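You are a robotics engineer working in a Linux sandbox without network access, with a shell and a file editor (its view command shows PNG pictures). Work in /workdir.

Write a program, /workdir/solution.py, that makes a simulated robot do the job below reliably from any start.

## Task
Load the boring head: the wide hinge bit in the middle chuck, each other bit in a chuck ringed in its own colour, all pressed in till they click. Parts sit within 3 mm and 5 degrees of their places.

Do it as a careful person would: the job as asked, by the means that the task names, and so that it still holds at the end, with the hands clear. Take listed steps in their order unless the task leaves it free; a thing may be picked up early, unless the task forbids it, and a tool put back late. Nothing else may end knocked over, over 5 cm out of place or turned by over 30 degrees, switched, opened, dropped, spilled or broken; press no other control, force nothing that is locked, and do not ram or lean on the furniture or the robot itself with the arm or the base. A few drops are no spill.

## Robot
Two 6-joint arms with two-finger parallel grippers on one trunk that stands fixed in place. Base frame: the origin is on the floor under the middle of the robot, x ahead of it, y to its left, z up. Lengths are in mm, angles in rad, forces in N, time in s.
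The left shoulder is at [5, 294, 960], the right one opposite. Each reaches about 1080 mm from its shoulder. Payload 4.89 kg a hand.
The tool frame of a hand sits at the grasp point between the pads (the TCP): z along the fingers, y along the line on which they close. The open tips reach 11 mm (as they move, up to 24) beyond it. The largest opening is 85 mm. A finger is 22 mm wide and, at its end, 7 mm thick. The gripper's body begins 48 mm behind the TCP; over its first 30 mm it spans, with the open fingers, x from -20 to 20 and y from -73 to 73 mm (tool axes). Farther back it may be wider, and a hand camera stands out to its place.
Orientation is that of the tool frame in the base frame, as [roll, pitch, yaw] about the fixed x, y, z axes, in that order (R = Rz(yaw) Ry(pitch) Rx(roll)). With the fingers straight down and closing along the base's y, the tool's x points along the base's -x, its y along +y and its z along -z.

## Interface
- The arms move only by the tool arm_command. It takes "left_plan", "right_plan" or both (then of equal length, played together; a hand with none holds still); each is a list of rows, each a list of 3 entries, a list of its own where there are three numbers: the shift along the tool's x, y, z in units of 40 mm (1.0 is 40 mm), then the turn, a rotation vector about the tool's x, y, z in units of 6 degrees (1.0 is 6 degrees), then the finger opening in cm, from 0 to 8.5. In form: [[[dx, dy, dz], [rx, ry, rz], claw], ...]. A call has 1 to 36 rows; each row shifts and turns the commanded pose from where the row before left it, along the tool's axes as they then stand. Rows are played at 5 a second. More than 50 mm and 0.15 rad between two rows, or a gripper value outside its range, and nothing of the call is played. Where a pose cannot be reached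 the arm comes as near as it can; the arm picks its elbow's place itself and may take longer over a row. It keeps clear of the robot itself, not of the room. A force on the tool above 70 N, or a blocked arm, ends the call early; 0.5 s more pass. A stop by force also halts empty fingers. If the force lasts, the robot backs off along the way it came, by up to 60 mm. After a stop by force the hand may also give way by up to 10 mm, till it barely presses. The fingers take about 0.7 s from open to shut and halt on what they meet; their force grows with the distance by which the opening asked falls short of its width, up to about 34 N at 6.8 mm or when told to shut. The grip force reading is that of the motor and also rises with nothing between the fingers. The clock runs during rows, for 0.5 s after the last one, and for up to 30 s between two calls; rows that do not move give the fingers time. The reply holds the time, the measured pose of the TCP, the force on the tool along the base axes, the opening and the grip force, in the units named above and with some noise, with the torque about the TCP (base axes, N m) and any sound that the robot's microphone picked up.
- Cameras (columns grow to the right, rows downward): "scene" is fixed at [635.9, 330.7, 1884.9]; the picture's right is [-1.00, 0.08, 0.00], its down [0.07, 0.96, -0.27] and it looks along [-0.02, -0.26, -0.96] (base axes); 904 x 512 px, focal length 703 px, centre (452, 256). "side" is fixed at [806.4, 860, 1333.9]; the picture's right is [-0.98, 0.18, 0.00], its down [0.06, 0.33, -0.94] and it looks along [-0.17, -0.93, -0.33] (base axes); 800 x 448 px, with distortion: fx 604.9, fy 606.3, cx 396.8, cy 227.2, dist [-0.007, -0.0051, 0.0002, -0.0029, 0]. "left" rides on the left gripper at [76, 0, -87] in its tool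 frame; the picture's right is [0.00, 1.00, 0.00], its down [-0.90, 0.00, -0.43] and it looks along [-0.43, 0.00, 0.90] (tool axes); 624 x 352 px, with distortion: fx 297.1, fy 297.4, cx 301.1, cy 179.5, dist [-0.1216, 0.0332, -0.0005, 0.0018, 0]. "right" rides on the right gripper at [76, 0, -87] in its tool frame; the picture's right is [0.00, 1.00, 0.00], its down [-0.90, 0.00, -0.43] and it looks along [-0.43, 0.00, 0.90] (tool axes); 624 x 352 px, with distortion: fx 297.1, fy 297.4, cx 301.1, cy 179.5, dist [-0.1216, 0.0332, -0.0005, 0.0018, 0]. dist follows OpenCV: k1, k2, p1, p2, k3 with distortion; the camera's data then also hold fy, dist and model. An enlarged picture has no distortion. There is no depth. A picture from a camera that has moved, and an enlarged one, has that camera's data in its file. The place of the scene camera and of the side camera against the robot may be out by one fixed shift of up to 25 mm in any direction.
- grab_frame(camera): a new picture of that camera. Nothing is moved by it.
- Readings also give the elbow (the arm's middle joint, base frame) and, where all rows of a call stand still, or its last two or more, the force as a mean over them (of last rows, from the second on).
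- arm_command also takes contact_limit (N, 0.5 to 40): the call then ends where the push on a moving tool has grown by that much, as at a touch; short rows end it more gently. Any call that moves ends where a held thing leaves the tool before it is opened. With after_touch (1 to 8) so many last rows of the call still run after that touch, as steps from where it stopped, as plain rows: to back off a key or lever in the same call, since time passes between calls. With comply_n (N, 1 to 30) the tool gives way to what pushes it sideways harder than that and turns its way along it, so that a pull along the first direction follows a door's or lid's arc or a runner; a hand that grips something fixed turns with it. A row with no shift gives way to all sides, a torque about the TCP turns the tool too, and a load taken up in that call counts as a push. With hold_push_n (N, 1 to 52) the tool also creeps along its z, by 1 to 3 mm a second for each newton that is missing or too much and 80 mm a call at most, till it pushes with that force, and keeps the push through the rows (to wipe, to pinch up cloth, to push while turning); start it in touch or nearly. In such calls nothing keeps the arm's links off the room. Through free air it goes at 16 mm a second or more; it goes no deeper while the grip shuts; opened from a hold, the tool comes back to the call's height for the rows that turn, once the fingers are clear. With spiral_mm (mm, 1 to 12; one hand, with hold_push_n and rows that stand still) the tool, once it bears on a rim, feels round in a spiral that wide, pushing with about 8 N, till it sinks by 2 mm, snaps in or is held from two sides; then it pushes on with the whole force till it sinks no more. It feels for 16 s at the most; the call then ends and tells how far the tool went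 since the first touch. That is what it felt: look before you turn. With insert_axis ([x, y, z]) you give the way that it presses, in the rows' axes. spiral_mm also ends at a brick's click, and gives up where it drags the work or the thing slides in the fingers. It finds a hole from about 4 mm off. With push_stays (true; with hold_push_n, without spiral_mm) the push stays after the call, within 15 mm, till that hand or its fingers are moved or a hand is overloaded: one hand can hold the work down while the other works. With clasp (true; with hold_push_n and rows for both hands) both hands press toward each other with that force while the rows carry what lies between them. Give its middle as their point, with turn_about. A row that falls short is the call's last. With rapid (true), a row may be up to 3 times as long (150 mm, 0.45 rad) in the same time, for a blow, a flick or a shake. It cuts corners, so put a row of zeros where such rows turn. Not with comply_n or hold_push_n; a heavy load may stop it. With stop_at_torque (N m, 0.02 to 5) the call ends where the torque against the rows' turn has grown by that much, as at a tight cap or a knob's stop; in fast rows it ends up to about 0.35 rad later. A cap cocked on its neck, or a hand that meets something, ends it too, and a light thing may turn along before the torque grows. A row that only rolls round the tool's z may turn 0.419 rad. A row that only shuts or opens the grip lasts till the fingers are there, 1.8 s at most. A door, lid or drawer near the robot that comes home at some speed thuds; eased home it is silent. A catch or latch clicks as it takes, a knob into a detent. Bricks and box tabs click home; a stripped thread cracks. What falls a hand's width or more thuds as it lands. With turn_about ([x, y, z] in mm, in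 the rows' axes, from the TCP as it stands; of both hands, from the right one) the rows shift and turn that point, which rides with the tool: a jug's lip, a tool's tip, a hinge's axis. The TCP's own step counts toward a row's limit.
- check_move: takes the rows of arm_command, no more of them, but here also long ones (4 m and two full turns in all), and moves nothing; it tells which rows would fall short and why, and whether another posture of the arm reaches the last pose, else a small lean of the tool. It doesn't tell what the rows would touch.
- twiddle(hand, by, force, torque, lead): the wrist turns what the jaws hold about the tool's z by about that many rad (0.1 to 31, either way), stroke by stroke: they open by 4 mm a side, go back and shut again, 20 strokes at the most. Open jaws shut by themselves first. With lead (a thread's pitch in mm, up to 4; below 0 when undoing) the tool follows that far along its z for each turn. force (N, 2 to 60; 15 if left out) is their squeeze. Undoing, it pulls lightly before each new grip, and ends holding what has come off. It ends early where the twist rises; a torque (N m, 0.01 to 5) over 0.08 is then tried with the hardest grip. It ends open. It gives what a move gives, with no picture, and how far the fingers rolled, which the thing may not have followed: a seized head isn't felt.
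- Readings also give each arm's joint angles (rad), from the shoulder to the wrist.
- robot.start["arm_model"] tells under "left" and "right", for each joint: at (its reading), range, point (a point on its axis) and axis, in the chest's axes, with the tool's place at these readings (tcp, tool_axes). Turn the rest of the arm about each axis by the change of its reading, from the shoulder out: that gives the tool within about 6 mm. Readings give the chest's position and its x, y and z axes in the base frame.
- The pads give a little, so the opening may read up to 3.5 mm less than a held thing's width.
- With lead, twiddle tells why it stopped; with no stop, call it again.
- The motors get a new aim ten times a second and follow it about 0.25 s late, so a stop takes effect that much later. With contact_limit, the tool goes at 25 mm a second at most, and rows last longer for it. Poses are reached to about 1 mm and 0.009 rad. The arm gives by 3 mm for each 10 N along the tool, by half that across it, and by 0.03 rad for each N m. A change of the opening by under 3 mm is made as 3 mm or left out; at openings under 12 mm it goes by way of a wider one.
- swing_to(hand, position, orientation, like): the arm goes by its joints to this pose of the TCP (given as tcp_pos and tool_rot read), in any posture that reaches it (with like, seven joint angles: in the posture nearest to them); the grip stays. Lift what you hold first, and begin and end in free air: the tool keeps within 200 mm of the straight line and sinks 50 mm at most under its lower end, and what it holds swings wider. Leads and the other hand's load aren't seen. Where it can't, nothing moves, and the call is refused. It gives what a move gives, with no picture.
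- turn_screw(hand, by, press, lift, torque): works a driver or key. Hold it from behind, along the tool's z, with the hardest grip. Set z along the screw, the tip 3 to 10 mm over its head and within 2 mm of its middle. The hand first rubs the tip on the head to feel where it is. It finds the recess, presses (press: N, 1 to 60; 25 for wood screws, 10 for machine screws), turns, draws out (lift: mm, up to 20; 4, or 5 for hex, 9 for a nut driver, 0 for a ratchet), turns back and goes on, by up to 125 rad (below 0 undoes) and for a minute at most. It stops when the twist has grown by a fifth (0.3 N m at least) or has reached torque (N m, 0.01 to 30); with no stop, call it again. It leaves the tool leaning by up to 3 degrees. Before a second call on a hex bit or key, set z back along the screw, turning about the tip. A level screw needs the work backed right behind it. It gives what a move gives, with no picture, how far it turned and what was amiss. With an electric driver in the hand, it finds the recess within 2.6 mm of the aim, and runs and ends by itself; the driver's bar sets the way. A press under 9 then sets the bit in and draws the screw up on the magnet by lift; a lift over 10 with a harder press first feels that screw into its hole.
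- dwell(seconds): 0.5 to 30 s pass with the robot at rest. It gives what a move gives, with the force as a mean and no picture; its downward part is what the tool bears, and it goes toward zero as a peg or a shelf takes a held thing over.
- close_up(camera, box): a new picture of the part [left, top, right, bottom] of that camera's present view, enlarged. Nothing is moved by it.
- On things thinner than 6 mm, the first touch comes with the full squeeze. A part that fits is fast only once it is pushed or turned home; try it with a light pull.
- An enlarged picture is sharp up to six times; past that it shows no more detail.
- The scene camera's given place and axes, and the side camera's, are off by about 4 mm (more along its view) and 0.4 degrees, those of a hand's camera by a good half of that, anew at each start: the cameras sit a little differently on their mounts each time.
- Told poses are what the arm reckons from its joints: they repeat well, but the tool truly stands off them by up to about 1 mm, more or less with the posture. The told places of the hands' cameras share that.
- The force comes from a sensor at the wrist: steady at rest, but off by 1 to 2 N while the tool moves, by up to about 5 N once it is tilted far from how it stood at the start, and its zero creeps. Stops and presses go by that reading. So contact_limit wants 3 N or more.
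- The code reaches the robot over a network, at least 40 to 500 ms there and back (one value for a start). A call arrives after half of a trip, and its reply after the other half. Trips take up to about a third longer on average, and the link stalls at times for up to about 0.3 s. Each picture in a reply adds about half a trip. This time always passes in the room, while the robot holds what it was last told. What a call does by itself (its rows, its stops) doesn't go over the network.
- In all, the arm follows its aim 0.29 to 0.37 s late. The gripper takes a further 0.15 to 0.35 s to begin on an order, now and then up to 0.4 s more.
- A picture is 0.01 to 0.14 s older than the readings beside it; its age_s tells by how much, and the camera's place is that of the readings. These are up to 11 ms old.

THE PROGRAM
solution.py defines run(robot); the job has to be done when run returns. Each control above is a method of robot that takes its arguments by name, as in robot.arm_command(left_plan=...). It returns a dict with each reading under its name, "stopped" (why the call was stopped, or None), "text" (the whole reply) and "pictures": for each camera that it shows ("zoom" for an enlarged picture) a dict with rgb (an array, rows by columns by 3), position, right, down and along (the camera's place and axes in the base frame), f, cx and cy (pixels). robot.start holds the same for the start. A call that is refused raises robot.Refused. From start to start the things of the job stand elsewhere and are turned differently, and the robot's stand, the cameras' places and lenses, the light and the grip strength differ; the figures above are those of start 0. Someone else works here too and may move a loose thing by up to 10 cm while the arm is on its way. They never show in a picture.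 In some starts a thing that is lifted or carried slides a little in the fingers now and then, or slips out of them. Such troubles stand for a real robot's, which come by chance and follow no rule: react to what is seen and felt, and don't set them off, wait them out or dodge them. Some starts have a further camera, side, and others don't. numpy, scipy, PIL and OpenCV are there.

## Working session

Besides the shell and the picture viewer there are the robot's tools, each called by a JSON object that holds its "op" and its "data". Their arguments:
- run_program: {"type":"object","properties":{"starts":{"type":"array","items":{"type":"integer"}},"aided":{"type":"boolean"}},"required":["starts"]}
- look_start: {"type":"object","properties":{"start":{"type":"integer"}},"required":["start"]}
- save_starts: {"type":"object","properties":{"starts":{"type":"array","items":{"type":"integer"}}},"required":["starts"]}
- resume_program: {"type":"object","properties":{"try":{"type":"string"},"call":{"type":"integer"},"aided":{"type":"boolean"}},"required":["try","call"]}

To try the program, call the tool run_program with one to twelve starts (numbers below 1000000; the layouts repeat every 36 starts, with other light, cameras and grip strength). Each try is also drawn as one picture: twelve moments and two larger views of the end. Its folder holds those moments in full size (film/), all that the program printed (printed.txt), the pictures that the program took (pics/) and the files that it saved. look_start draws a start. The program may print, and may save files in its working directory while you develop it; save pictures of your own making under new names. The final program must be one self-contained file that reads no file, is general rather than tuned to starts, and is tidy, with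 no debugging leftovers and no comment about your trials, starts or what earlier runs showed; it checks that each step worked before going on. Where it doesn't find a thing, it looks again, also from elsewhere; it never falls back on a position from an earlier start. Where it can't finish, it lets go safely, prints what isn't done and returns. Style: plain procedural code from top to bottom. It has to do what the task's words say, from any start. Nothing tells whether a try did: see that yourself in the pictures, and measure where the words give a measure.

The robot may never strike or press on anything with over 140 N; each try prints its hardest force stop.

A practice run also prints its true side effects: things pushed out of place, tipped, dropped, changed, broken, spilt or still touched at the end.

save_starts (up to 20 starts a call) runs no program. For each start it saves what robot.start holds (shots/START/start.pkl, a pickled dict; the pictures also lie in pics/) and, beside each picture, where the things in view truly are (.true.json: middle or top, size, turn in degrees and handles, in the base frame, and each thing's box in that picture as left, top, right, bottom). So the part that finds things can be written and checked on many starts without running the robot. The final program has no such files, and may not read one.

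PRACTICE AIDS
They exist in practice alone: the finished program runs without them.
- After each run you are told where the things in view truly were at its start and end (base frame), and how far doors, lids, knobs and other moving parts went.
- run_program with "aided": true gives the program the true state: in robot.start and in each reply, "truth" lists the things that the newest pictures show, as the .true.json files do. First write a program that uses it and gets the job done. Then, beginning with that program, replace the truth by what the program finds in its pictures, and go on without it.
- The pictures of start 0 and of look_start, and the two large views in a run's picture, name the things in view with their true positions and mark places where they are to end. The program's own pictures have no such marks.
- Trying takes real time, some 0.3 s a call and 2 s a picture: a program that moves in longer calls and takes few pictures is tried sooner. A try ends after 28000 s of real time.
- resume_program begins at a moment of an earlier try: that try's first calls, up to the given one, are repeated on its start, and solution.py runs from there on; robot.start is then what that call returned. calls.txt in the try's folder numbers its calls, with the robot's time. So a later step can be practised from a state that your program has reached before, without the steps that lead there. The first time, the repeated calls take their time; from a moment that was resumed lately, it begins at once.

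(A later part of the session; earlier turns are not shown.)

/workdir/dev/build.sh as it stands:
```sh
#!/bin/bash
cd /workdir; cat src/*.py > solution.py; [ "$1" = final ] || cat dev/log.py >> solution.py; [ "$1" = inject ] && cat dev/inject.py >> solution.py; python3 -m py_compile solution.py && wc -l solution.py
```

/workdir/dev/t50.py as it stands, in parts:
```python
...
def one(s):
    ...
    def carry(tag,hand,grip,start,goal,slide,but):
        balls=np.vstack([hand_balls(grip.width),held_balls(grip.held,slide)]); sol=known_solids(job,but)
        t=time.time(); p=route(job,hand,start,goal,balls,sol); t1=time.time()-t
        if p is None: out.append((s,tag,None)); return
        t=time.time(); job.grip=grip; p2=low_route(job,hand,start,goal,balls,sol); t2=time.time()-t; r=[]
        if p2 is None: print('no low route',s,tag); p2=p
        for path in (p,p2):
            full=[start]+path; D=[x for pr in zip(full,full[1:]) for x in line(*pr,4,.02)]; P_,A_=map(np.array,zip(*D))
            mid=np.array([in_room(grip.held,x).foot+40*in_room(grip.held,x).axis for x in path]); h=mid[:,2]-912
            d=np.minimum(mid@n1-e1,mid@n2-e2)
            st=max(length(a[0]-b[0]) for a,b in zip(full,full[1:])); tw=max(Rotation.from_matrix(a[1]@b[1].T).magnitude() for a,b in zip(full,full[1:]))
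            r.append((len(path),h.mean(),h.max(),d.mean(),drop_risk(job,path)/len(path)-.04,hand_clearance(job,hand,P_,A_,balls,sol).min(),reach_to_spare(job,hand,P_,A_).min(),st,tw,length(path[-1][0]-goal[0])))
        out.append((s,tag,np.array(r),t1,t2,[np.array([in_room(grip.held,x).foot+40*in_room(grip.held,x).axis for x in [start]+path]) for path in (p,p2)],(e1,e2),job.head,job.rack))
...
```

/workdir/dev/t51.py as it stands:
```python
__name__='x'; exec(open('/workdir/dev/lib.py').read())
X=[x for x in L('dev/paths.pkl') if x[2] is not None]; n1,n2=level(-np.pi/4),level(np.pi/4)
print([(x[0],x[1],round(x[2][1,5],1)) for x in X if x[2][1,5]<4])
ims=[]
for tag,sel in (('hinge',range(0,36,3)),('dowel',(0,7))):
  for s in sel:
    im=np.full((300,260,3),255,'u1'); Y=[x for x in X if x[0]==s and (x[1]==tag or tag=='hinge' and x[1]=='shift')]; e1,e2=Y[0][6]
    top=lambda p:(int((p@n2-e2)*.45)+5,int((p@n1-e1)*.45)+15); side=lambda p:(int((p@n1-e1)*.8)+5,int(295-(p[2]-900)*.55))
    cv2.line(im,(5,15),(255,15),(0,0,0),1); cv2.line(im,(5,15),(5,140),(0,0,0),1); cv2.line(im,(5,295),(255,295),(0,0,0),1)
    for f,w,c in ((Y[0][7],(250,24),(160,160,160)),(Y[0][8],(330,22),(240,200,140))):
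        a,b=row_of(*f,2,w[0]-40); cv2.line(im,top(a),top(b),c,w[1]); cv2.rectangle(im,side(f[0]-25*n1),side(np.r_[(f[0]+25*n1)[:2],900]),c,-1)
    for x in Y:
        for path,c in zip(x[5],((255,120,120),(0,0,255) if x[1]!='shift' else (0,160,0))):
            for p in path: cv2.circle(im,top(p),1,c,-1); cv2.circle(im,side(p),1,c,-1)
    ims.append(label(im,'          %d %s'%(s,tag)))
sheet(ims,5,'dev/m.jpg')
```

```bash
cd /workdir; cat src/60_job.py
```

```text
def find_head(job):
    """Find the head roughly with a fixed camera."""
    for camera in [name for name in ("scene", "side", "scene") if name in job.cameras]:
        score, *head = search_head(look(job, camera), np.array([750.0, 0, 0]), 400, BENCH_GUESS)
        if score > 0.7:
            return tuple(head)
    raise RuntimeError("the boring head is not to be seen")


def measure_head(job, hand):
    """Put a hand's camera right by the hand's own fingers, and measure the head with it."""
    use_hand(job, hand)
    job.openings[hand] = WIDEST
    for viewpoint in viewpoints(job, hand, job.head[0], 150):
        travel(job, viewpoint)
        pic, pose = look(job, hand), pose_of(job, hand)
        position, share = fit_fingers(pic, pose, WIDEST)
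        if share > 0.6:
            job.offsets[hand] = job.offsets[hand] + pose[1].T @ (pose[0] - position)
            pic = look(job, hand, row_of(*job.head, 2, 200), 45)
            score, *head = search_head(pic, job.head[0], 150, bench_of(job))
            (middle, heading), share = fit_head(pic, head, 5)
            if score > 0.7 and share > 0.5:
                outward = level(heading) * np.sign(level(heading) @ (job.head[0] - job.bases["right"]))
                return middle, outward, balance(job, hand, pic, (middle, heading))
    raise RuntimeError("the chucks are not to be seen from the %s hand" % hand)


def survey_head(job):
    """Measure the head, read its rings, put the scene camera right by it, and see where the bench ends."""
    for hand in HANDS[::-1]:
        job.hand = hand
        park(job)
    job.head = find_head(job)
    pic = look(job, "scene", row_of(*job.head, 2, 200), 25)
    seen, _ = fit_head(pic, job.head, 12)
    balance(job, "scene", pic, seen)
    middles, ways, pics = zip(*(measure_head(job, hand) for hand in HANDS))
    job.head = np.mean(middles, 0), heading_of(np.mean(ways, 0))
    job.offsets["scene"] = job.offsets["scene"] + job.head[0] - seen[0]
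    job.rings = [ring_paint(pics[0], chuck) for chuck in row_of(*job.head, CHUCKS, CHUCK_PITCH)]
    job.rings[CHUCKS // 2] = "hinge"
    park(job)
    job.outline = bench_outline(look(job, "scene"), job.head, known_solids(job))


def bench_of(job):
    return job.head[0][2] - CHUCK_HEIGHT


def supports(job):
    """The heights of the bench, the rack and the head's case."""
    return bench_of(job) + np.array([0, RACK_HEIGHT, CHUCK_HEIGHT - CHUCK_LENGTH])


def cameras_over_bench(job):
    """Bring one camera after another to bear on the bench, and yield it with the square that it is to search."""
    park(job)
    yield "scene", job.head[0], 380
    for along, across in ((0, 1), (1, 1), (-1, 1), (1, 0), (0, -1), (1, -1), (-1, -1), (2, 1)):
        point = job.head[0] + 130 * along * level(job.head[1]) + 90 * across * level(job.head[1] + np.pi / 2) - 60 * UP
        hand = min(HANDS, key=lambda hand: length(point - job.bases[hand]))
        for viewpoint in viewpoints(job, hand, point, 200)[:1]:
            use_hand(job, hand)
            job.openings[hand] = WIDEST
            travel(job, viewpoint)
            yield hand, point, 200


def survey_rack(job):
    """Find the rack and the bits that stand in it."""
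    for camera, middle, half in cameras_over_bench(job):
        score, rack, _ = search_rack(look(job, camera), middle, half, bench_of(job))
        if score > 0.5:
            pic = look(job, camera, row_of(*rack, 2, 300), 45)
            score, rack, kinds = search_rack(pic, rack[0], 170, bench_of(job))
            rack, share = fit_rack(pic, rack, kinds)
            if score > 0.6 and share > 0.35:
                job.rack = rack
                job.loose = [make_bit(kind, slot - SHANK * UP, UP)
                             for kind, slot in zip(kinds, row_of(*rack, SLOTS, SLOT_PITCH)) if kind]
                return
    raise RuntimeError("the rack is not to be seen")


def misses_near(job, bit):
    return sum(length(bit.foot - place) < 20 for place in job.misses)


def find_stray(job, kind):
    """Find a bit that lies, leans or stands on the bench, the rack or the head. Places of misses count for less."""
    fixtures, solids, (bench, rack_top, case_top) = fixture_solids(job.head, job.rack), known_solids(job), supports(job)
    squares = [grid(job.rack[0], 250, bench), grid(job.rack[0], 170, rack_top), grid(job.head[0], 130, case_top)]
    for camera, middle, half in cameras_over_bench(job):
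        pic, guesses, found = look(job, camera), [], []
        for points in [grid(middle, half, bench)] + squares:
            guesses += search_lying(pic, kind, points, solids, 4)
            guesses += [search_standing(pic, kind, points, solids)] if kind != "hinge" else []
        for lean in LEANS:
            guesses += search_lying(pic, kind, grid((job.head[0] + job.rack[0]) / 2, 200, bench), solids, 2, lean)
        for score, bit in sorted(guesses, key=lambda guess: -guess[0]):
            if rests_on(bit, fixtures, solids) and score > max([0.3] + [best - 0.7 for best, _ in found]):
                bit, share = fit_loose(look(job, camera, ends_of(bit), 30), bit, solids)
                if share > LEAST_SHARE:
                    found.append((score + share - 0.12 * misses_near(job, bit), bit))
        worth, bit = max(found, key=lambda entry: entry[0], default=(0, None))
        if worth > 1.2:
            job.loose.append(bit)
            return bit
    job.patience -= 6
    raise RuntimeError("no %s bit is to be seen" % kind)


def bore_seen(job, chuck):
    """Whether the scene camera sees into a chuck's bore."""
    points = grid(row_of(*job.head, CHUCKS, CHUCK_PITCH)[chuck], 20, job.head[0][2])
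    return bore_response(look(job, "scene"), points)[length(points - points[20, 20]) < 3].max() > 0.6


def choose_bit(job, chuck):
    """The bit for a chuck: one that has fallen into it, else the nearest in the rack, else one from elsewhere."""
    kind = job.rings[chuck]
    if job.rack is None or kind == "hinge":
        survey_rack(job)
        fallen = make_bit(kind, seat_of(job, kind, chuck).foot + DETENT * UP, UP)
        if not misses_near(job, fallen) and not bore_seen(job, chuck):
            job.loose.append(fallen)
            return fallen
    bits = [bit for bit in job.loose if bit.kind == kind]
    if bits:
        return min(bits, key=lambda bit: (misses_near(job, bit), length(bit.foot - job.bases["right"])))
    if kind != "hinge" and all(bit.kind != "hinge" for bit in job.loose):
        # The hinge bit has the same stem: it is found first, so that it is not taken for a dowel bit.
        attempt(job, find_stray, "hinge")
    return find_stray(job, kind)


def measure_loose(job, bit):
    """See from close by just where a loose bit is."""
    solids, guesses = known_solids(job, bit), [bit]
    pic = look(job, job.hand, ends_of(bit), 25 if stands(bit) else 45)
    if not stands(bit):
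        support = min(supports(job), key=lambda height: abs(height + 7 - ends_of(bit)[:, 2].min()))
        guesses += [search_lying(pic, bit.kind, grid(ends_of(bit).mean(0), 80, support), solids, 1)[0][1]]
    seen, share = max((fit_loose(pic, guess, solids) for guess in guesses), key=lambda fit: fit[1])
    if share < LEAST_SHARE or bit.kind not in ("hinge", bit_paint(pic, seen, solids)):
        job.misses.append(bit.foot)
        raise RuntimeError("the %s bit is not where it was" % bit.kind)
    bit.foot, bit.axis = seen.foot, seen.axis


def measure_grip(job, wary):
    """See how the bit has slid or turned in the fingers.

    One view tells its distance badly, so if wary, a turn is believed only where it fits much better.
    """
    pose = pose_of(job, job.hand)
    bit, closing = in_room(job.grip.held, pose), pose[1][:, 1]
    pic = look(job, job.hand, ends_of(bit), 35)
    pivot = (pose[0] + 16 * pose[1][:, 2] - bit.foot) @ bit.axis
    across = np.cross(closing, bit.axis)
    slides = [shift(6 * bit.axis), shift(closing), swing(across, 1)]
    slid, slid_share = seen, share = fit_bit(pic, bit, slides, [], pivot)
    for degrees in (0, -12, 12, -24, 24, -36, 36, -48, 48):
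        for slide in (0, 10, 20, 30, -10):
            if share < 0.6 or degrees == slide == 0:
                axis = turn(np.radians(degrees) * closing) @ bit.axis
                guess = make_bit(bit.kind, bit.foot + pivot * bit.axis - (pivot + slide) * axis, axis)
                turned, better = fit_bit(pic, guess, slides + [shift(4 * across), swing(closing, 7)], [], pivot + slide)
                marked = length(turned.foot - slid.foot) > 4.5 or length(turned.axis - slid.axis) > np.radians(3)
                if better > max(share, slid_share + wary * (0.12 if marked else 0.2)):
                    seen, share = turned, better
    if share < LEAST_SHARE:
        raise RuntimeError("the %s bit is not to be seen in the fingers" % bit.kind)
    job.grip.held = in_tool(seen, pose)


def seen_in_chuck(job, seat, proud):
    """Whether the hand's camera shows the bit upright in its chuck, about this far from home."""
    bit = make_bit(seat.kind, seat.foot + proud * UP, UP)
    ahead, left = level(0.0), level(np.pi / 2)
    twists = [shift(2 * ahead), shift(2 * left), shift(4 * UP), swing(ahead, 2), swing(left, 2)]
    seen, share = fit_bit(look(job, job.hand, ends_of(bit), 25), bit, twists, known_solids(job), SHANK)
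    return share > LEAST_SHARE and length((seen.foot - seat.foot)[:2]) < 6 and seen.foot[2] - seat.foot[2] < SHANK - 3


# ---------------------------------------------------------------- handling the bits

def pick(job, bit, plan):
    """Look at a bit from close by, take it with the planned hand and grip, and lift it."""
    use_hand(job, plan.hand)
    job.openings[job.hand] = min(plan.pick.opening + 25, WIDEST)
    position, axes = plan.pick.pose
    back = min((bench_of(job) + 125 - position[2]) / -axes[2, 2], 110)
    travel(job, within_reach(job, job.hand, backed(plan.pick.pose, back)))
    measure_loose(job, bit)
    hold = best_hold(job, job.hand, plan.grip, bit, known_solids(job, bit), lift_for(bit))
    if hold.merit == -np.inf:
        raise RuntimeError("the %s bit cannot be taken as planned" % bit.kind)
    job.openings[job.hand] = hold.opening
    travel(job, backed(hold.pose, 45))
    if glide(job, hold.pose, 6, contact_limit=6) and length(pose_of(job, job.hand)[0] - hold.pose[0]) > 2:
        job.blocked.append(hold.pose)
        raise RuntimeError("the fingers met something on their way to the bit")
    job.grip = SimpleNamespace(held=in_tool(bit, pose_of(job, job.hand)), width=plan.grip.width, origin=bit)
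    job.loose = [other for other in job.loose if other is not bit]
    set_fingers(job, 0)
    if abs(finger_gap(job) - job.grip.width) > 3.5:
        job.blocked.append(hold.pose)
        let_go(job, hold.opening)
        raise RuntimeError("the fingers did not close on the %s bit" % bit.kind)
    glide(job, raised(pose_of(job, job.hand), lift_for(bit)), 8)
    check_grip(job)


def let_go(job, opening):
    job.grip = None
    set_fingers(job, opening)
    glide(job, backed(pose_of(job, job.hand), 45), 12)


def lay_down(job, targets):
    """Lower the held bit at the best of these places till it is felt to rest. Returns the bit as it is left."""
    start = pose_of(job, job.hand)
    for gap in (0, 10, 25):
        holds = [best_hold(job, job.hand, job.grip, make_bit(target.kind, target.foot + gap * UP, target.axis),
                           known_solids(job), lift_for(target)) for target in targets]
        hold, target = max(zip(holds, targets), key=lambda pair: pair[0].merit, default=(None, None))
        if hold and hold.merit > -np.inf:
            travel(job, raised(hold.pose, lift_for(target)))
            if not glide(job, raised(hold.pose, -8 - gap), 2, contact_limit=3):
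                travel(job, start)
                raise RuntimeError("nothing was felt under the bit")
            let_go(job, hold.opening)
            job.loose.append(target)
            return target
    raise RuntimeError("there is no place to lay the bit down")


def depth_in(job, seat):
    return seat.foot[2] + SHANK - in_room(job.grip.held, pose_of(job, job.hand)).foot[2]


def seating_hold(job, seat):
    hold = best_hold(job, job.hand, job.grip, seat, known_solids(job), SHANK + HOVER)
    if hold.merit == -np.inf:
        raise RuntimeError("the chuck cannot be reached with the bit as it is held")
    return hold


def tap_for_bore(job, seat, hold):
    """From just over the chuck, dip the shank at one spot after another till it goes in. Returns whether it did.

    The first spot is where the last such bit went in from this hand, since the camera's error stays the same.
    """
    ways = level(heading_of(hold.pose[1][:, 1]) + np.array([np.pi / 2, 0]))
    key, last, lift = (job.hand, seat.kind == "hinge"), np.zeros(2), []
    for spot in TAPS + job.aims.get(key, 0):
        nudge(job, lift + [(spot - last) @ ways, np.zeros(3)] + [-DIP / 3 * UP] * 3, rest=3)
        check_grip(job)
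        reached = ways @ (pose_of(job, job.hand)[0] - hold.pose[0])
        if depth_in(job, seat) > 3.5:
            job.aims[key] = np.clip(reached, -2.5, 2.5)
            return True
        last, lift = spot + (reached - spot) / 4, [DIP / 2 * UP] * 2
    return False


def enter_chuck(job, seat):
    """Bring the held bit over its chuck and its shank into the bore, as far as the detent. Held askew, it may jam."""
    for firmest, wary in ((7, True), (12, True), (12, False), (16, False), (16, False)):
        travel(job, raised(seating_hold(job, seat).pose, SHANK + HOVER), SLIDE)
        measure_grip(job, wary)
        hold = seating_hold(job, seat)
        if length(pose_of(job, job.hand)[0] - raised(hold.pose, SHANK + HOVER)[0]) > 6:
            travel(job, raised(hold.pose, SHANK + HOVER - 8))
        met = glide(job, raised(hold.pose, SHANK + 3), 4, contact_limit=5)
        check_grip(job)
        zero_force(job)
        job.clicked = False
        if not met and tap_for_bore(job, seat, hold):
            bear_down(job, hold.pose[0][2] + 8, firmest)
            if job.clicked or depth_in(job, seat) > 7 and seen_in_chuck(job, seat, SHANK - depth_in(job, seat)):
                return hold
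        glide(job, raised(pose_of(job, job.hand), depth_in(job, seat) + HOVER), 8)
    raise RuntimeError("the bit did not go into its chuck")


def press_dowel(job, hold):
    """Press with the bit in the fingers; if it slides, the pads come to bear on its collar."""
    for firmest in (36, 44, 52):
        bear_down(job, hold.pose[0][2] - 25, firmest)
        if job.clicked:
            break
        set_fingers(job, hold.opening)
        zero_force(job)
        set_fingers(job, 0)
    let_go(job, hold.opening)


def press_hinge(job, seat, hold):
    """Leave the bit standing in the bore and press on its disc, a fingertip on each side of the spur."""
    job.grip = None
    set_fingers(job, hold.opening)
    axes = hold.pose[1]
    home = ends_of(seat)[1] - axes @ (9.5, 0, tip_reach(13) - 1), axes
    glide(job, raised(pose_of(job, job.hand), home[0][2] + 22 - pose_of(job, job.hand)[0][2]), 8)
    set_fingers(job, 13)
    for firmest in (36, 44, 52):
        glide(job, raised(home, 14), 6)
        zero_force(job)
        bear_down(job, home[0][2] - 5, firmest)
        glide(job, raised(home, 20), 8)
        if job.clicked:
            break
    job.openings[job.hand] = 60.0
    glide(job, backed(pose_of(job, job.hand), 30), 12)


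def seat_bit(job, chuck):
    """Put the held bit in a chuck, press it till it clicks, let go, and see that it stands there."""
    seat = seat_of(job, job.grip.held.kind, chuck)
    hold = enter_chuck(job, seat)
    if seat.kind == "hinge":
        press_hinge(job, seat, hold)
    else:
        press_dowel(job, hold)
    if not (seen_in_chuck(job, seat, 0) or job.clicked):
        raise RuntimeError("the %s bit is not in its chuck" % seat.kind)
    job.placed[chuck] = seat
    if job.clicked:
        job.done.add(chuck)


def places_for(job, bit):
    return free_places(look(job, "scene"), bit, job.head, known_solids(job, bit))


def load(job, chuck):
    """Take a bit of the right kind to a chuck. One that lies badly is first laid down where it can be taken well."""
    bit = choose_bit(job, chuck)
    options = loading_options(job, bit, chuck)
    plan = plan_loading(job, bit, options, known_solids(job, bit))
    for _ in range(3):
        if plan and (stands(bit) or plan.merit > -11):
            break
        park(job)
        shifting = plan_shifting(job, bit, options, places_for(job, bit))
        if shifting is None or plan and plan.merit > shifting.merit + 2:
            break
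        pick(job, bit, shifting)
        bit = lay_down(job, [shifting.target])
        plan = plan_loading(job, bit, options, known_solids(job, bit))
    if plan is None:
        job.misses.append(bit.foot)
        job.patience -= 3
        raise RuntimeError("there is no way to take the %s bit" % bit.kind)
    pick(job, bit, plan)
    seat_bit(job, chuck)


def put_back(job):
    """Return the held bit to where it was taken; if it is held too badly for that, lay it on bare bench."""
    glide(job, raised(pose_of(job, job.hand), 25), 8)
    origin = job.grip.origin
    returnable = best_hold(job, job.hand, job.grip, origin, known_solids(job), lift_for(origin)).merit > -np.inf
    lay_down(job, [origin] if returnable else places_for(job, origin))


def free_hand(job):
    """After trouble: set down what the hand holds, draw the hand clear, and forget where the loose things were."""
    if job.grip is None:
        glide(job, backed(pose_of(job, job.hand), 45), 12)
    elif not attempt(job, put_back) and job.grip:
        pose = pose_of(job, job.hand)
        glide(job, raised(pose, bench_of(job) - pose[0][2]), 4, contact_limit=3)
        let_go(job, min(job.grip.width + 8, WIDEST))
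    attempt(job, park)
    job.rack, job.loose = None, []


def start_job(robot):
    start = robot.start
    job = SimpleNamespace(robot=robot, now=start, hand="left", grip=None, clicked=False, idle_force=np.zeros(3),
                          head=None, rings=[], outline=None, rack=None, loose=[], misses=[], blocked=[], placed={},
                          done=set(), aims={}, patience=0, leeway=0, homes={}, bases={}, openings={})
    job.cameras = dict(start["pictures"])
    job.offsets = {camera: np.zeros(3) for camera in job.cameras}
    job.gains = {camera: np.ones(3) for camera in job.cameras}
    for hand in HANDS:
        position, axes = pose_of(job, hand)
        job.cameras[hand] = moved_camera(job.cameras[hand], -axes.T @ position, axes.T)
        job.bases[hand] = np.add(start["chest position"], start["arm_model"][hand]["point"][0])
        job.homes[hand] = job.bases[hand] * (1, 1.07, 1) + (340, 0, 300), np.diag([-1.0, 1.0, -1.0])
        job.openings[hand] = WIDEST
    return job


def attempt(job, step, *arguments):
    """Run a step. Returns whether it went without trouble."""
    try:
        step(job, *arguments)
        return True
    except (RuntimeError, job.robot.Refused) as trouble:
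        print("Trouble:", trouble)
        return False


def run(robot):
    job = start_job(robot)
    if any(attempt(job, survey_head) for _ in range(2)):
        # From the far end, so that the hand never leans over a loaded bit, and the wide bit last.
        for chuck in (6, 5, 4, 2, 1, 0, 3):
            job.patience, job.leeway = 14, 0
            while job.patience > 0 and not job.grip and not attempt(job, load, chuck):
                attempt(job, free_hand)
                job.patience, job.leeway = job.patience - 1, min(job.leeway + 1.5, 3)
    attempt(job, park)
    missing = sorted(set(range(CHUCKS)) - job.done)
    print("Not done: no bit has clicked into chucks %s." % missing if missing else "All the bits have clicked in.")
```

```bash
cd /workdir; sed -i 's/line(\*pr,4,.02)/line(*pr,4)/' dev/t50.py; time timeout 570 python3 dev/t50.py 2>&1 | tail -30
```

```text
no route []
rows hmean hmax d risk gap reach step twist miss
dowel 216 t max 0.4 1.0
  mean [ 14.69 150.25 156.9  120.68   0.25] min [ 7.   13.96] max [30.45  0.11  0.  ]
  mean [ 16.22 127.67 161.63 142.23   0.13] min [ 7.   17.25] max [28.66  0.13  0.  ]
shift 27 t max 0.6 3.6
  mean [22.3  43.45 48.48 96.87  0.09] min [-0.37  6.9 ] max [26.48  0.11  0.  ]
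  mean [ 20.96  45.13  56.07 111.66   0.05] min [1.95 0.6 ] max [24.58  0.13  0.  ]
hinge 36 t max 2.1 8.3
  mean [ 32.64 162.66 195.6  122.69   0.28] min [-6.81  0.01] max [28.35  0.12  0.  ]
  mean [ 28.64 107.64 174.61 167.33   0.07] min [-5.81  4.92] max [28.05  0.13  0.  ]
real	7m28.538s
user	13m31.664s
sys	0m2.165s
```

```bash
cd /workdir; python3 dev/t51.py
```

```text
[(4, 'hinge', np.float64(-1.7)), (5, 'hinge', np.float64(-3.8)), (7, 'shift', np.float64(2.3)), (9, 'shift', np.float64(2.0)), (10, 'hinge', np.float64(-5.8)), (20, 'shift', np.float64(3.4)), (23, 'hinge', np.float64(-5.6)), (31, 'shift', np.float64(2.0)), (31, 'hinge', np.float64(-2.0)), (33, 'shift', np.float64(3.0)), (33, 'hinge', np.float64(3.5)), (34, 'hinge', np.float64(1.7)), (35, 'shift', np.float64(3.1))]
```

View /workdir/dev/m.jpg

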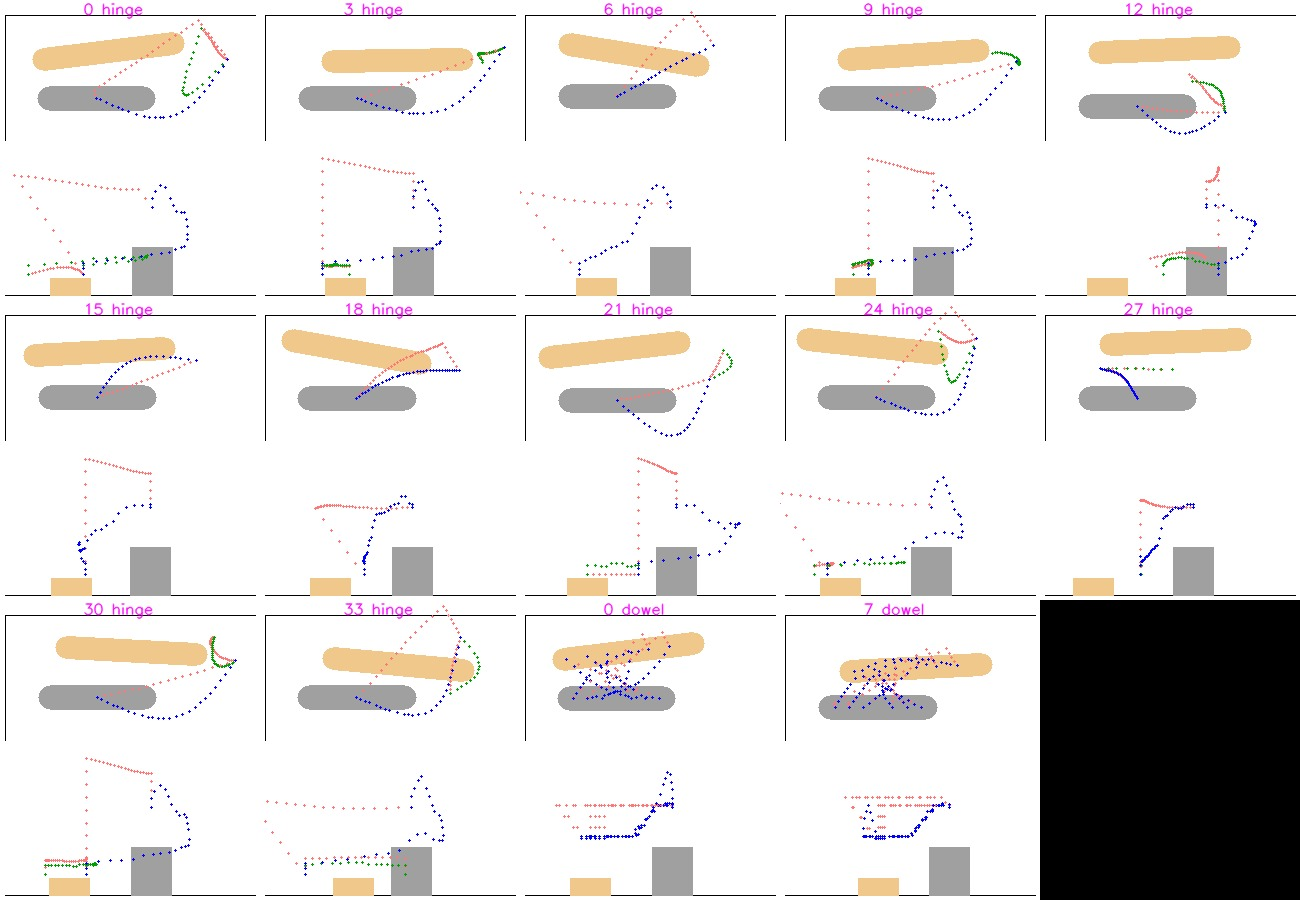

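```bash
cd /workdir; dev/build.sh; awk 'length>120{print FILENAME": "FNR": "length}' src/*.py; python3 -m pyflakes solution.py 2>&1 | head; cat dev/log.py; cat dev/show.sh
```

```text
1548 solution.py
python3.13: No module named pyflakes


# ======== practice logging (not part of the final program)
import time as _time, pickle as _pickle, traceback as _tb
np.set_printoptions(suppress=True, precision=1, linewidth=220)
_S = SimpleNamespace(job=None, truth=[], n=0, t0=_time.time())
_print = print
def print(*a, **k):
    with open('log.txt', 'a') as f: _print(*a, file=f)
    if str(a[0]).startswith(('Trouble', 'Not done', 'All the', 'END', 'CRASH')): _print(*a, '(#%d)' % _S.n)
def _desc(R): return 'az%.0f/t%.0f' % (np.degrees(heading_of(R[:, 2])), np.degrees(np.arccos(np.clip(-R[2, 2], -1, 1))))
def _wrap(name, after=None, before=None):
    f = globals()[name]
    def g(*a, **k):
        if before: before(*a, **k)
        r = f(*a, **k)
        if after: after(r, *a, **k)
        return r
    globals()[name] = g
class _Robot:
    def __init__(s, r): s.r = r; s.start = r.start; s.Refused = r.Refused
    def __getattr__(s, n):
        f = getattr(s.r, n)
        def g(**k):
            r = f(**k); _S.n += 1
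            if r.get('truth'): _S.truth = r['truth']
            return r
        return g
def _near(c):
    T = [t for t in _S.truth if 'bit' in t['name'] and 'block' not in t['name']]
    if not T: return ''
    t = min(T, key=lambda t: length(c - t['centre']))
    return 'TRUTH %s err %s tilt %s' % (t['name'][:5], c - t['centre'], t['tilt'])
def _dump(job):
    d = {k: v for k, v in job.__dict__.items() if k not in ('robot', 'now', 'cameras')}
    d['cameras'] = {c: dict(p, rgb=p['rgb'].shape) for c, p in job.cameras.items()}
    _pickle.dump(d, open('j%03d.pkl' % _S.n, 'wb'))
def _load(robot, run, n):
    import glob
    d = _pickle.load(open(glob.glob('/workdir/runs/%s/j%03d.pkl' % (run, n))[0], 'rb')); _S.n = n
    d['cameras'] = {c: dict(p, rgb=np.zeros(p['rgb'], 'u1')) for c, p in d['cameras'].items()}
    return SimpleNamespace(robot=_Robot(robot), now=robot.start, **d)
def _play(r, job, poses, rest=1, **o):
    _dump(job)
    h = job.hand; p, R = pose_of(job, h); n = job.now
    extra = ' | '.join(l for l in n['text'].split('\n') if not l.startswith(('chest', 'left_', 'right_', 'time_s', 'left joints', 'right joints')))
    print('   #%d t%.0f %s rows %d at %s %s err %s F %s w %.1f/%.0f %s %s' % (_S.n, n['time_s'], h[0], len(poses), p, _desc(R), (p - poses[-1][0]) if poses else '', np.array(n[h + '_force']), n[h + '_gripper_width'], n[h + '_finger_force'], ','.join(o), extra.replace('; the commanded pose is now the measured one', '').replace('; the commanded pose now lies on the row\'s line, as far along as the tool got', '')), flush=True)
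def _look(r, job, camera, *a, **k):
    r['n'] = _S.n; _dump(job)
    _pickle.dump(dict(r, rgb=cv2.imencode('.png', np.uint8(r['rgb'].clip(0, 255)))[1], truth=_S.truth, pose=pose_of(job, job.hand), hand=job.hand, gap=finger_gap(job)), open('p%03d.pkl' % _S.n, 'wb'))
def _save(pic, pts, tag, old=None):
    im = np.uint8(pic['rgb'].clip(0, 255))
    for P, col in ((old, (0, 120, 255)), (pts, (0, 255, 0))):
        if P is not None:
            for u in project(pic, P):
                if np.abs(u).max() < 5000: cv2.circle(im, np.round(u * 16).astype(int).tolist(), 10, col, -1, cv2.LINE_AA, 4)
    cv2.putText(im, '%d %s' % (pic['n'], tag), (3, 14), 0, .5, (255, 0, 255), 1, cv2.LINE_AA)
    cv2.imwrite('f%03d.jpg' % pic['n'], im[..., ::-1])
def _fit_bit(r, pic, bit, twists, solids, *k):
    b, sh = r; pics = [pic]; e = pics[0]['position']
    _pickle.dump((bit, twists, solids, k, b, sh), open('b%03d.pkl' % pics[0]['n'], 'wb'))
    print('   fit #%d %s share %.2f foot %s moved %s turned %.1f head %.0f slope %.1f %s' % (pics[0]['n'], b.kind, sh, b.foot, b.foot - bit.foot, np.degrees(np.arccos(min(1, b.axis @ bit.axis))), np.degrees(heading_of(b.axis)), np.degrees(np.arcsin(np.clip(b.axis[2],-1,1))), _near(b.foot + 39.3 * b.axis)))
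    if _S.__dict__.get('best', (0, 0))[0] == pic['n'] and _S.best[1] > sh: return
    _S.best = pic['n'], sh
    _save(pics[0], bit_outline(b.kind, b.foot, b.axis, e)[0], '%s %.2f' % (b.kind, sh), bit_outline(b.kind, bit.foot, bit.axis, e)[0][::4])
def _fit_head(r, pic, *a):
    pics = [pic]
    print('   head #%d' % pics[0]['n'], r[0][0], '%.2f share %.2f' % (np.degrees(r[0][1]), r[1]))
    _save(pics[0], circles(row_of(*r[0], 7, 32), BORE)[0], 'head %.2f' % r[1])
def _plan(r, job, bit, *a):
    if r and bit.__dict__.get('kind') and (len(a) and not _S.__dict__.get('quiet')):
        print('PLAN %s w%.0f axis %s pick %s %.1f total %.1f' % (r.hand, r.grip.width, r.grip.held.axis, _desc(r.pick.pose[1]), r.pick.merit, r.merit), 'to %s h%.0f' % (r.target.foot, np.degrees(heading_of(r.target.axis))) if hasattr(r, 'target') else '')
def _quiet(*a): _S.quiet = True
def _loud(r, *a): _S.quiet = False; _plan(r, *a)
_wrap('play', _play); _wrap('look', _look); _wrap('fit_bit', _fit_bit); _wrap('fit_head', _fit_head)
_wrap('plan_loading', _plan); _wrap('plan_shifting', _loud, _quiet)
_wrap('fit_fingers', lambda r, pic, pose, w: print('   fingers #%d' % pic['n'], pose[1].T @ (pose[0] - r[0]), '%.2f' % r[1]))
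_wrap('survey_head', lambda r, job: print('HEAD', job.head, job.rings, job.offsets, {k: np.round(100 * v) for k, v in job.gains.items()}))
_wrap('survey_rack', lambda r, job: print('RACK', job.rack, [(b.kind, b.foot) for b in job.loose]))
_wrap('fit_rack', lambda r, pic, rack, filled: (print('   rack #%d' % pic['n'], r[0][0], '%.2f share %.2f' % (np.degrees(r[0][1]), r[1]), ''.join('x' if f else 'o' for f in filled), [t['centre'] for t in _S.truth if 'block' in t['name']]), _save(pic, circles(row_of(*r[0], 7, 46), BORE)[0], 'rack %.2f' % r[1])))
_wrap('load', before=lambda job, c: print('LOAD', c, 'call', _S.n, 'real %.0f' % (_time.time() - _S.t0)))
_wrap('search_lying', lambda r, *a: print('   lying', [(round(s, 2), b.foot) for s, b in r]))
_run = run
def run(robot):
    try: _run(_Robot(robot))
    except Exception: print('CRASH', _tb.format_exc())
    print('END calls', _S.n, 'real %.0f' % (_time.time() - _S.t0))
#!/bin/bash
# show.sh RUN FROM TO  (call numbers)
awk -v a=$2 -v b=$3 '{if(match($0,/#[0-9]+/)) n=substr($0,RSTART+1,RLENGTH-1)+0; if(n>=a&&n<=b)print}' /workdir/runs/$1/log.txt | grep -v "lying" | awk '/fit #/{k=$2; if(k!=p&&best)print best; if(k!=p||$5>s){best=$0;s=$5}; p=k; next} {if(best)print best; best=""; p=""; print}' | cut -c1-170
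```

{"op": "run_program", "data": {"starts": [155,156,157,158,159,160,161,162,163,164,165,166]}}

```text
start 155: the program ran to its end; ended at 454 s after 211 calls; force stops 0; side effects: none; picture: runs/044_start155/film.png
truly, at the start (base frame, mm): red dowel bit middle [652.0, 109.0, 949.0], turned -47.0 degrees; black dowel bit middle [552.0, 14.0, 949.0], turned -47.0 degrees; red dowel bit middle [619.0, 77.0, 949.0], turned -47.0 degrees; hinge bit middle [719.0, 223.0, 912.0], turned 135.0 degrees; red dowel bit middle [519.0, -18.0, 949.0], turned -47.0 degrees; black dowel bit middle [685.0, 140.0, 949.0], turned -47.0 degrees; red dowel bit middle [585.0, 45.0, 949.0], turned -47.0 degrees; bit block middle [619.0, 77.0, 915.0], turned -137.0 degrees; bench dog middle [720.0, -265.0, 898.0], turned -45.0 degrees; yellow parts tray middle [778.0, -113.0, 917.0], turned 45.0 degrees; bench dog middle [788.0, -197.0, 898.0], turned -45.0 degrees
truly, at the end (base frame, mm): red dowel bit middle [610.0, -110.0, 1007.0], turned -34.0 degrees; black dowel bit middle [724.0, 3.0, 1007.0], turned -38.0 degrees; red dowel bit middle [656.0, -65.0, 1007.0], turned -55.0 degrees; hinge bit middle [679.0, -42.0, 1006.0], turned -141.0 degrees; red dowel bit middle [747.0, 25.0, 1007.0], turned -47.0 degrees; black dowel bit middle [634.0, -88.0, 1007.0], turned -57.0 degrees; red dowel bit middle [701.0, -20.0, 1007.0], turned -40.0 degrees
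All the bits have clicked in. (#211)
END calls 211 real 750 (#211)

start 156: the program ran to its end; ended at 417 s after 199 calls; force stops 0; side effects: none; picture: runs/044_start156/film.png
truly, at the start (base frame, mm): red dowel bit middle [702.0, 159.0, 949.0], turned -44.0 degrees; black dowel bit middle [606.0, 59.0, 949.0], turned -44.0 degrees; red dowel bit middle [670.0, 126.0, 949.0], turned -44.0 degrees; hinge bit middle [764.0, 120.0, 912.0], turned 31.0 degrees; red dowel bit middle [574.0, 26.0, 949.0], turned -44.0 degrees; black dowel bit middle [734.0, 192.0, 949.0], turned -44.0 degrees; red dowel bit middle [638.0, 92.0, 949.0], turned -44.0 degrees; bit block middle [670.0, 126.0, 915.0], turned -134.0 degrees
truly, at the end (base frame, mm): red dowel bit middle [646.0, -75.0, 1007.0], turned -39.0 degrees; black dowel bit middle [759.0, 38.0, 1007.0], turned -42.0 degrees; red dowel bit middle [691.0, -29.0, 1007.0], turned -59.0 degrees; hinge bit middle [714.0, -7.0, 1006.0], turned -163.0 degrees; red dowel bit middle [782.0, 61.0, 1007.0], turned -48.0 degrees; black dowel bit middle [669.0, -52.0, 1007.0], turned -54.0 degrees; red dowel bit middle [737.0, 16.0, 1007.0], turned -37.0 degrees
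All the bits have clicked in. (#199)
END calls 199 real 688 (#199)

start 157: the program ran to its end; ended at 602 s after 250 calls; force stops 0; side effects: none; picture: runs/044_start157/film.png
truly, at the start (base frame, mm): red dowel bit middle [786.0, 18.0, 949.0], turned -46.0 degrees; black dowel bit middle [687.0, -78.0, 949.0], turned -46.0 degrees; red dowel bit middle [753.0, -14.0, 949.0], turned -46.0 degrees; hinge bit middle [811.0, -30.0, 912.0], turned 162.0 degrees; red dowel bit middle [654.0, -110.0, 949.0], turned -46.0 degrees; black dowel bit middle [819.0, 50.0, 949.0], turned -46.0 degrees; red dowel bit middle [720.0, -46.0, 949.0], turned -46.0 degrees; bit block middle [753.0, -14.0, 915.0], turned -136.0 degrees
truly, at the end (base frame, mm): red dowel bit middle [752.0, -181.0, 1007.0], turned -34.0 degrees; black dowel bit middle [866.0, -68.0, 1006.0], turned -37.0 degrees; red dowel bit middle [798.0, -135.0, 1007.0], turned -58.0 degrees; hinge bit middle [820.0, -113.0, 1006.0], turned -116.0 degrees; red dowel bit middle [888.0, -45.0, 1007.0], turned -48.0 degrees; black dowel bit middle [775.0, -158.0, 1007.0], turned -62.0 degrees; red dowel bit middle [843.0, -90.0, 1007.0], turned -30.0 degrees
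Trouble: the bit is not in the fingers (#172)
Trouble: the bit is not in the fingers (#187)
Trouble: the hinge bit is not where it was (#208)
All the bits have clicked in. (#250)
END calls 250 real 989 (#250)

start 158: the program ran to its end; ended at 382 s after 188 calls; force stops 0; side effects: none; picture: runs/044_start158/film.png
truly, at the start (base frame, mm): red dowel bit middle [743.0, 90.0, 949.0], turned -45.0 degrees; black dowel bit middle [646.0, -8.0, 949.0], turned -45.0 degrees; red dowel bit middle [711.0, 57.0, 949.0], turned -45.0 degrees; hinge bit middle [824.0, 216.0, 912.0], turned 41.0 degrees; red dowel bit middle [613.0, -41.0, 949.0], turned -45.0 degrees; black dowel bit middle [776.0, 122.0, 949.0], turned -45.0 degrees; red dowel bit middle [678.0, 24.0, 949.0], turned -45.0 degrees; bit block middle [711.0, 57.0, 915.0], turned -135.0 degrees
truly, at the end (base frame, mm): red dowel bit middle [646.0, -145.0, 1007.0], turned -41.0 degrees; black dowel bit middle [759.0, -32.0, 1007.0], turned -39.0 degrees; red dowel bit middle [691.0, -100.0, 1007.0], turned -54.0 degrees; hinge bit middle [714.0, -77.0, 1006.0], turned -136.0 degrees; red dowel bit middle [782.0, -10.0, 1007.0], turned -49.0 degrees; black dowel bit middle [669.0, -123.0, 1007.0], turned -54.0 degrees; red dowel bit middle [737.0, -55.0, 1007.0], turned -33.0 degrees
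All the bits have clicked in. (#188)
END calls 188 real 619 (#188)

start 159: the program ran to its end; ended at 431 s after 190 calls; force stops 0; side effects: none; picture: runs/044_start159/film.png
truly, at the start (base frame, mm): red dowel bit middle [750.0, 171.0, 949.0], turned -41.0 degrees; black dowel bit middle [659.0, 67.0, 949.0], turned -41.0 degrees; red dowel bit middle [720.0, 136.0, 949.0], turned -41.0 degrees; hinge bit middle [885.0, 276.0, 912.0], turned -127.0 degrees; red dowel bit middle [629.0, 32.0, 949.0], turned -41.0 degrees; black dowel bit middle [780.0, 205.0, 949.0], turned -41.0 degrees; red dowel bit middle [689.0, 101.0, 949.0], turned -41.0 degrees; bit block middle [720.0, 136.0, 915.0], turned -131.0 degrees
truly, at the end (base frame, mm): red dowel bit middle [717.0, -4.0, 1007.0], turned 13.0 degrees; black dowel bit middle [830.0, 109.0, 1007.0], turned 15.0 degrees; red dowel bit middle [762.0, 41.0, 1007.0], turned -43.0 degrees; hinge bit middle [785.0, 64.0, 1006.0], turned -174.0 degrees; red dowel bit middle [853.0, 132.0, 1007.0], turned -29.0 degrees; black dowel bit middle [740.0, 19.0, 1007.0], turned 48.0 degrees; red dowel bit middle [807.0, 87.0, 1007.0], turned 6.0 degrees
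All the bits have clicked in. (#190)
END calls 190 real 668 (#190)

start 160: the program ran to its end; ended at 524 s after 215 calls; force stops 0; side effects: none; picture: runs/044_start160/film.png
truly, at the start (base frame, mm): red dowel bit middle [726.0, 109.0, 949.0], turned -48.0 degrees; black dowel bit middle [624.0, 16.0, 949.0], turned -48.0 degrees; red dowel bit middle [692.0, 78.0, 949.0], turned -48.0 degrees; hinge bit middle [821.0, 99.0, 912.0], turned 61.0 degrees; red dowel bit middle [590.0, -15.0, 949.0], turned -48.0 degrees; black dowel bit middle [760.0, 139.0, 949.0], turned -48.0 degrees; red dowel bit middle [658.0, 47.0, 949.0], turned -48.0 degrees; bit block middle [692.0, 78.0, 915.0], turned -138.0 degrees
truly, at the end (base frame, mm): red dowel bit middle [717.0, -75.0, 1007.0], turned -37.0 degrees; black dowel bit middle [830.0, 38.0, 1007.0], turned -38.0 degrees; red dowel bit middle [762.0, -30.0, 1007.0], turned -53.0 degrees; hinge bit middle [784.0, -7.0, 1006.0], turned 139.0 degrees; red dowel bit middle [853.0, 61.0, 1007.0], turned -45.0 degrees; black dowel bit middle [740.0, -52.0, 1007.0], turned -57.0 degrees; red dowel bit middle [807.0, 16.0, 1007.0], turned -38.0 degrees
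All the bits have clicked in. (#215)
END calls 215 real 827 (#215)

start 161: the program ran to its end; ended at 420 s after 204 calls; force stops 0; side effects: none; picture: runs/044_start161/film.png
truly, at the start (base frame, mm): red dowel bit middle [729.0, 18.0, 949.0], turned -46.0 degrees; black dowel bit middle [630.0, -78.0, 949.0], turned -46.0 degrees; red dowel bit middle [696.0, -14.0, 949.0], turned -46.0 degrees; hinge bit middle [885.0, 125.0, 912.0], turned 162.0 degrees; red dowel bit middle [597.0, -110.0, 949.0], turned -46.0 degrees; black dowel bit middle [762.0, 50.0, 949.0], turned -46.0 degrees; red dowel bit middle [663.0, -46.0, 949.0], turned -46.0 degrees; bit block middle [696.0, -14.0, 915.0], turned -136.0 degrees
truly, at the end (base frame, mm): red dowel bit middle [717.0, -145.0, 1007.0], turned -35.0 degrees; black dowel bit middle [830.0, -32.0, 1007.0], turned -37.0 degrees; red dowel bit middle [762.0, -100.0, 1007.0], turned -51.0 degrees; hinge bit middle [785.0, -78.0, 1006.0], turned -81.0 degrees; red dowel bit middle [853.0, -9.0, 1007.0], turned -46.0 degrees; black dowel bit middle [739.0, -123.0, 1007.0], turned -77.0 degrees; red dowel bit middle [807.0, -55.0, 1007.0], turned -31.0 degrees
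All the bits have clicked in. (#204)
END calls 204 real 699 (#204)

start 162: the program ran to its end; ended at 668 s after 290 calls; force stops 0; side effects: none; picture: runs/044_start162/film.png
truly, at the start (base frame, mm): red dowel bit middle [785.0, 127.0, 949.0], turned -55.0 degrees; black dowel bit middle [672.0, 48.0, 949.0], turned -55.0 degrees; red dowel bit middle [747.0, 101.0, 949.0], turned -55.0 degrees; hinge bit middle [939.0, 233.0, 912.0], turned -12.0 degrees; red dowel bit middle [634.0, 22.0, 949.0], turned -55.0 degrees; black dowel bit middle [822.0, 154.0, 949.0], turned -55.0 degrees; red dowel bit middle [709.0, 75.0, 949.0], turned -55.0 degrees; bench dog middle [861.0, -195.0, 898.0], turned -45.0 degrees; bit block middle [747.0, 101.0, 915.0], turned -145.0 degrees
truly, at the end (base frame, mm): red dowel bit middle [752.0, -40.0, 1007.0], turned -24.0 degrees; black dowel bit middle [866.0, 74.0, 1007.0], turned -13.0 degrees; red dowel bit middle [798.0, 6.0, 1007.0], turned -60.0 degrees; hinge bit middle [820.0, 28.0, 1006.0], turned -164.0 degrees; red dowel bit middle [888.0, 96.0, 1007.0], turned -39.0 degrees; black dowel bit middle [775.0, -17.0, 1007.0], turned 43.0 degrees; red dowel bit middle [843.0, 51.0, 1007.0], turned -15.0 degrees
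Trouble: the bit is not in the fingers (#120)
All the bits have clicked in. (#290)
END calls 290 real 970 (#290)

start 163: the program ran to its end; ended at 490 s after 201 calls; force stops 0; side effects: none; picture: runs/044_start163/film.png
truly, at the start (base frame, mm): red dowel bit middle [737.0, 199.0, 949.0], turned -43.0 degrees; black dowel bit middle [643.0, 98.0, 949.0], turned -43.0 degrees; red dowel bit middle [705.0, 165.0, 949.0], turned -43.0 degrees; hinge bit middle [813.0, 179.0, 912.0], turned 106.0 degrees; red dowel bit middle [612.0, 64.0, 949.0], turned -43.0 degrees; black dowel bit middle [768.0, 233.0, 949.0], turned -43.0 degrees; red dowel bit middle [674.0, 132.0, 949.0], turned -43.0 degrees; bit block middle [705.0, 165.0, 915.0], turned -133.0 degrees
truly, at the end (base frame, mm): red dowel bit middle [717.0, -4.0, 1007.0], turned -2.0 degrees; black dowel bit middle [830.0, 109.0, 1007.0], turned 11.0 degrees; red dowel bit middle [762.0, 41.0, 1007.0], turned -52.0 degrees; hinge bit middle [784.0, 64.0, 1006.0], turned 176.0 degrees; red dowel bit middle [853.0, 132.0, 1007.0], turned -28.0 degrees; black dowel bit middle [739.0, 19.0, 1007.0], turned -52.0 degrees; red dowel bit middle [807.0, 87.0, 1007.0], turned -2.0 degrees
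All the bits have clicked in. (#201)
END calls 201 real 733 (#201)

start 164: the program ran to its end; ended at 484 s after 202 calls; force stops 0; side effects: none; picture: runs/044_start164/film.png
truly, at the start (base frame, mm): red dowel bit middle [746.0, 186.0, 949.0], turned -38.0 degrees; black dowel bit middle [660.0, 77.0, 949.0], turned -38.0 degrees; red dowel bit middle [717.0, 150.0, 949.0], turned -38.0 degrees; hinge bit middle [841.0, 286.0, 912.0], turned 146.0 degrees; red dowel bit middle [632.0, 41.0, 949.0], turned -38.0 degrees; black dowel bit middle [774.0, 222.0, 949.0], turned -38.0 degrees; red dowel bit middle [689.0, 114.0, 949.0], turned -38.0 degrees; bit block middle [717.0, 150.0, 915.0], turned -128.0 degrees
truly, at the end (base frame, mm): red dowel bit middle [717.0, -4.0, 1007.0], turned 9.0 degrees; black dowel bit middle [830.0, 109.0, 1007.0], turned 10.0 degrees; red dowel bit middle [762.0, 41.0, 1007.0], turned -46.0 degrees; hinge bit middle [785.0, 64.0, 1006.0], turned -114.0 degrees; red dowel bit middle [853.0, 132.0, 1007.0], turned -29.0 degrees; black dowel bit middle [739.0, 19.0, 1007.0], turned 57.0 degrees; red dowel bit middle [807.0, 87.0, 1007.0], turned 12.0 degrees
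All the bits have clicked in. (#202)
END calls 202 real 745 (#202)

start 165: the program ran to its end; ended at 440 s after 208 calls; force stops 0; side effects: none; picture: runs/044_start165/film.png
truly, at the start (base frame, mm): red dowel bit middle [732.0, 172.0, 949.0], turned -37.0 degrees; black dowel bit middle [649.0, 62.0, 949.0], turned -37.0 degrees; red dowel bit middle [705.0, 135.0, 949.0], turned -37.0 degrees; hinge bit middle [877.0, 305.0, 912.0], turned 71.0 degrees; red dowel bit middle [621.0, 25.0, 949.0], turned -37.0 degrees; black dowel bit middle [760.0, 208.0, 949.0], turned -37.0 degrees; red dowel bit middle [677.0, 98.0, 949.0], turned -37.0 degrees
truly, at the end (base frame, mm): red dowel bit middle [717.0, -4.0, 1007.0], turned 5.0 degrees; black dowel bit middle [830.0, 109.0, 1007.0], turned 18.0 degrees; red dowel bit middle [762.0, 41.0, 1007.0], turned -42.0 degrees; hinge bit middle [785.0, 64.0, 1006.0], turned -104.0 degrees; red dowel bit middle [853.0, 132.0, 1007.0], turned -29.0 degrees; black dowel bit middle [739.0, 19.0, 1007.0], turned 48.0 degrees; red dowel bit middle [808.0, 86.0, 1007.0], turned 13.0 degrees
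All the bits have clicked in. (#208)
END calls 208 real 700 (#208)

start 166: the program ran to its end; ended at 388 s after 189 calls; force stops 0; side effects: none; picture: runs/044_start166/film.png
truly, at the start (base frame, mm): red dowel bit middle [782.0, 148.0, 949.0], turned -47.0 degrees; black dowel bit middle [681.0, 54.0, 949.0], turned -47.0 degrees; red dowel bit middle [749.0, 117.0, 949.0], turned -47.0 degrees; hinge bit middle [846.0, 262.0, 912.0], turned -172.0 degrees; red dowel bit middle [648.0, 22.0, 949.0], turned -47.0 degrees; black dowel bit middle [816.0, 179.0, 949.0], turned -47.0 degrees; red dowel bit middle [715.0, 85.0, 949.0], turned -47.0 degrees; bit block middle [749.0, 117.0, 915.0], turned -137.0 degrees
truly, at the end (base frame, mm): red dowel bit middle [717.0, -75.0, 1007.0], turned -36.0 degrees; black dowel bit middle [830.0, 38.0, 1007.0], turned -40.0 degrees; red dowel bit middle [762.0, -30.0, 1007.0], turned -55.0 degrees; hinge bit middle [785.0, -7.0, 1006.0], turned -134.0 degrees; red dowel bit middle [853.0, 61.0, 1007.0], turned -47.0 degrees; black dowel bit middle [740.0, -52.0, 1007.0], turned -62.0 degrees; red dowel bit middle [807.0, 16.0, 1007.0], turned -46.0 degrees
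All the bits have clicked in. (#189)
END calls 189 real 633 (#189)
```

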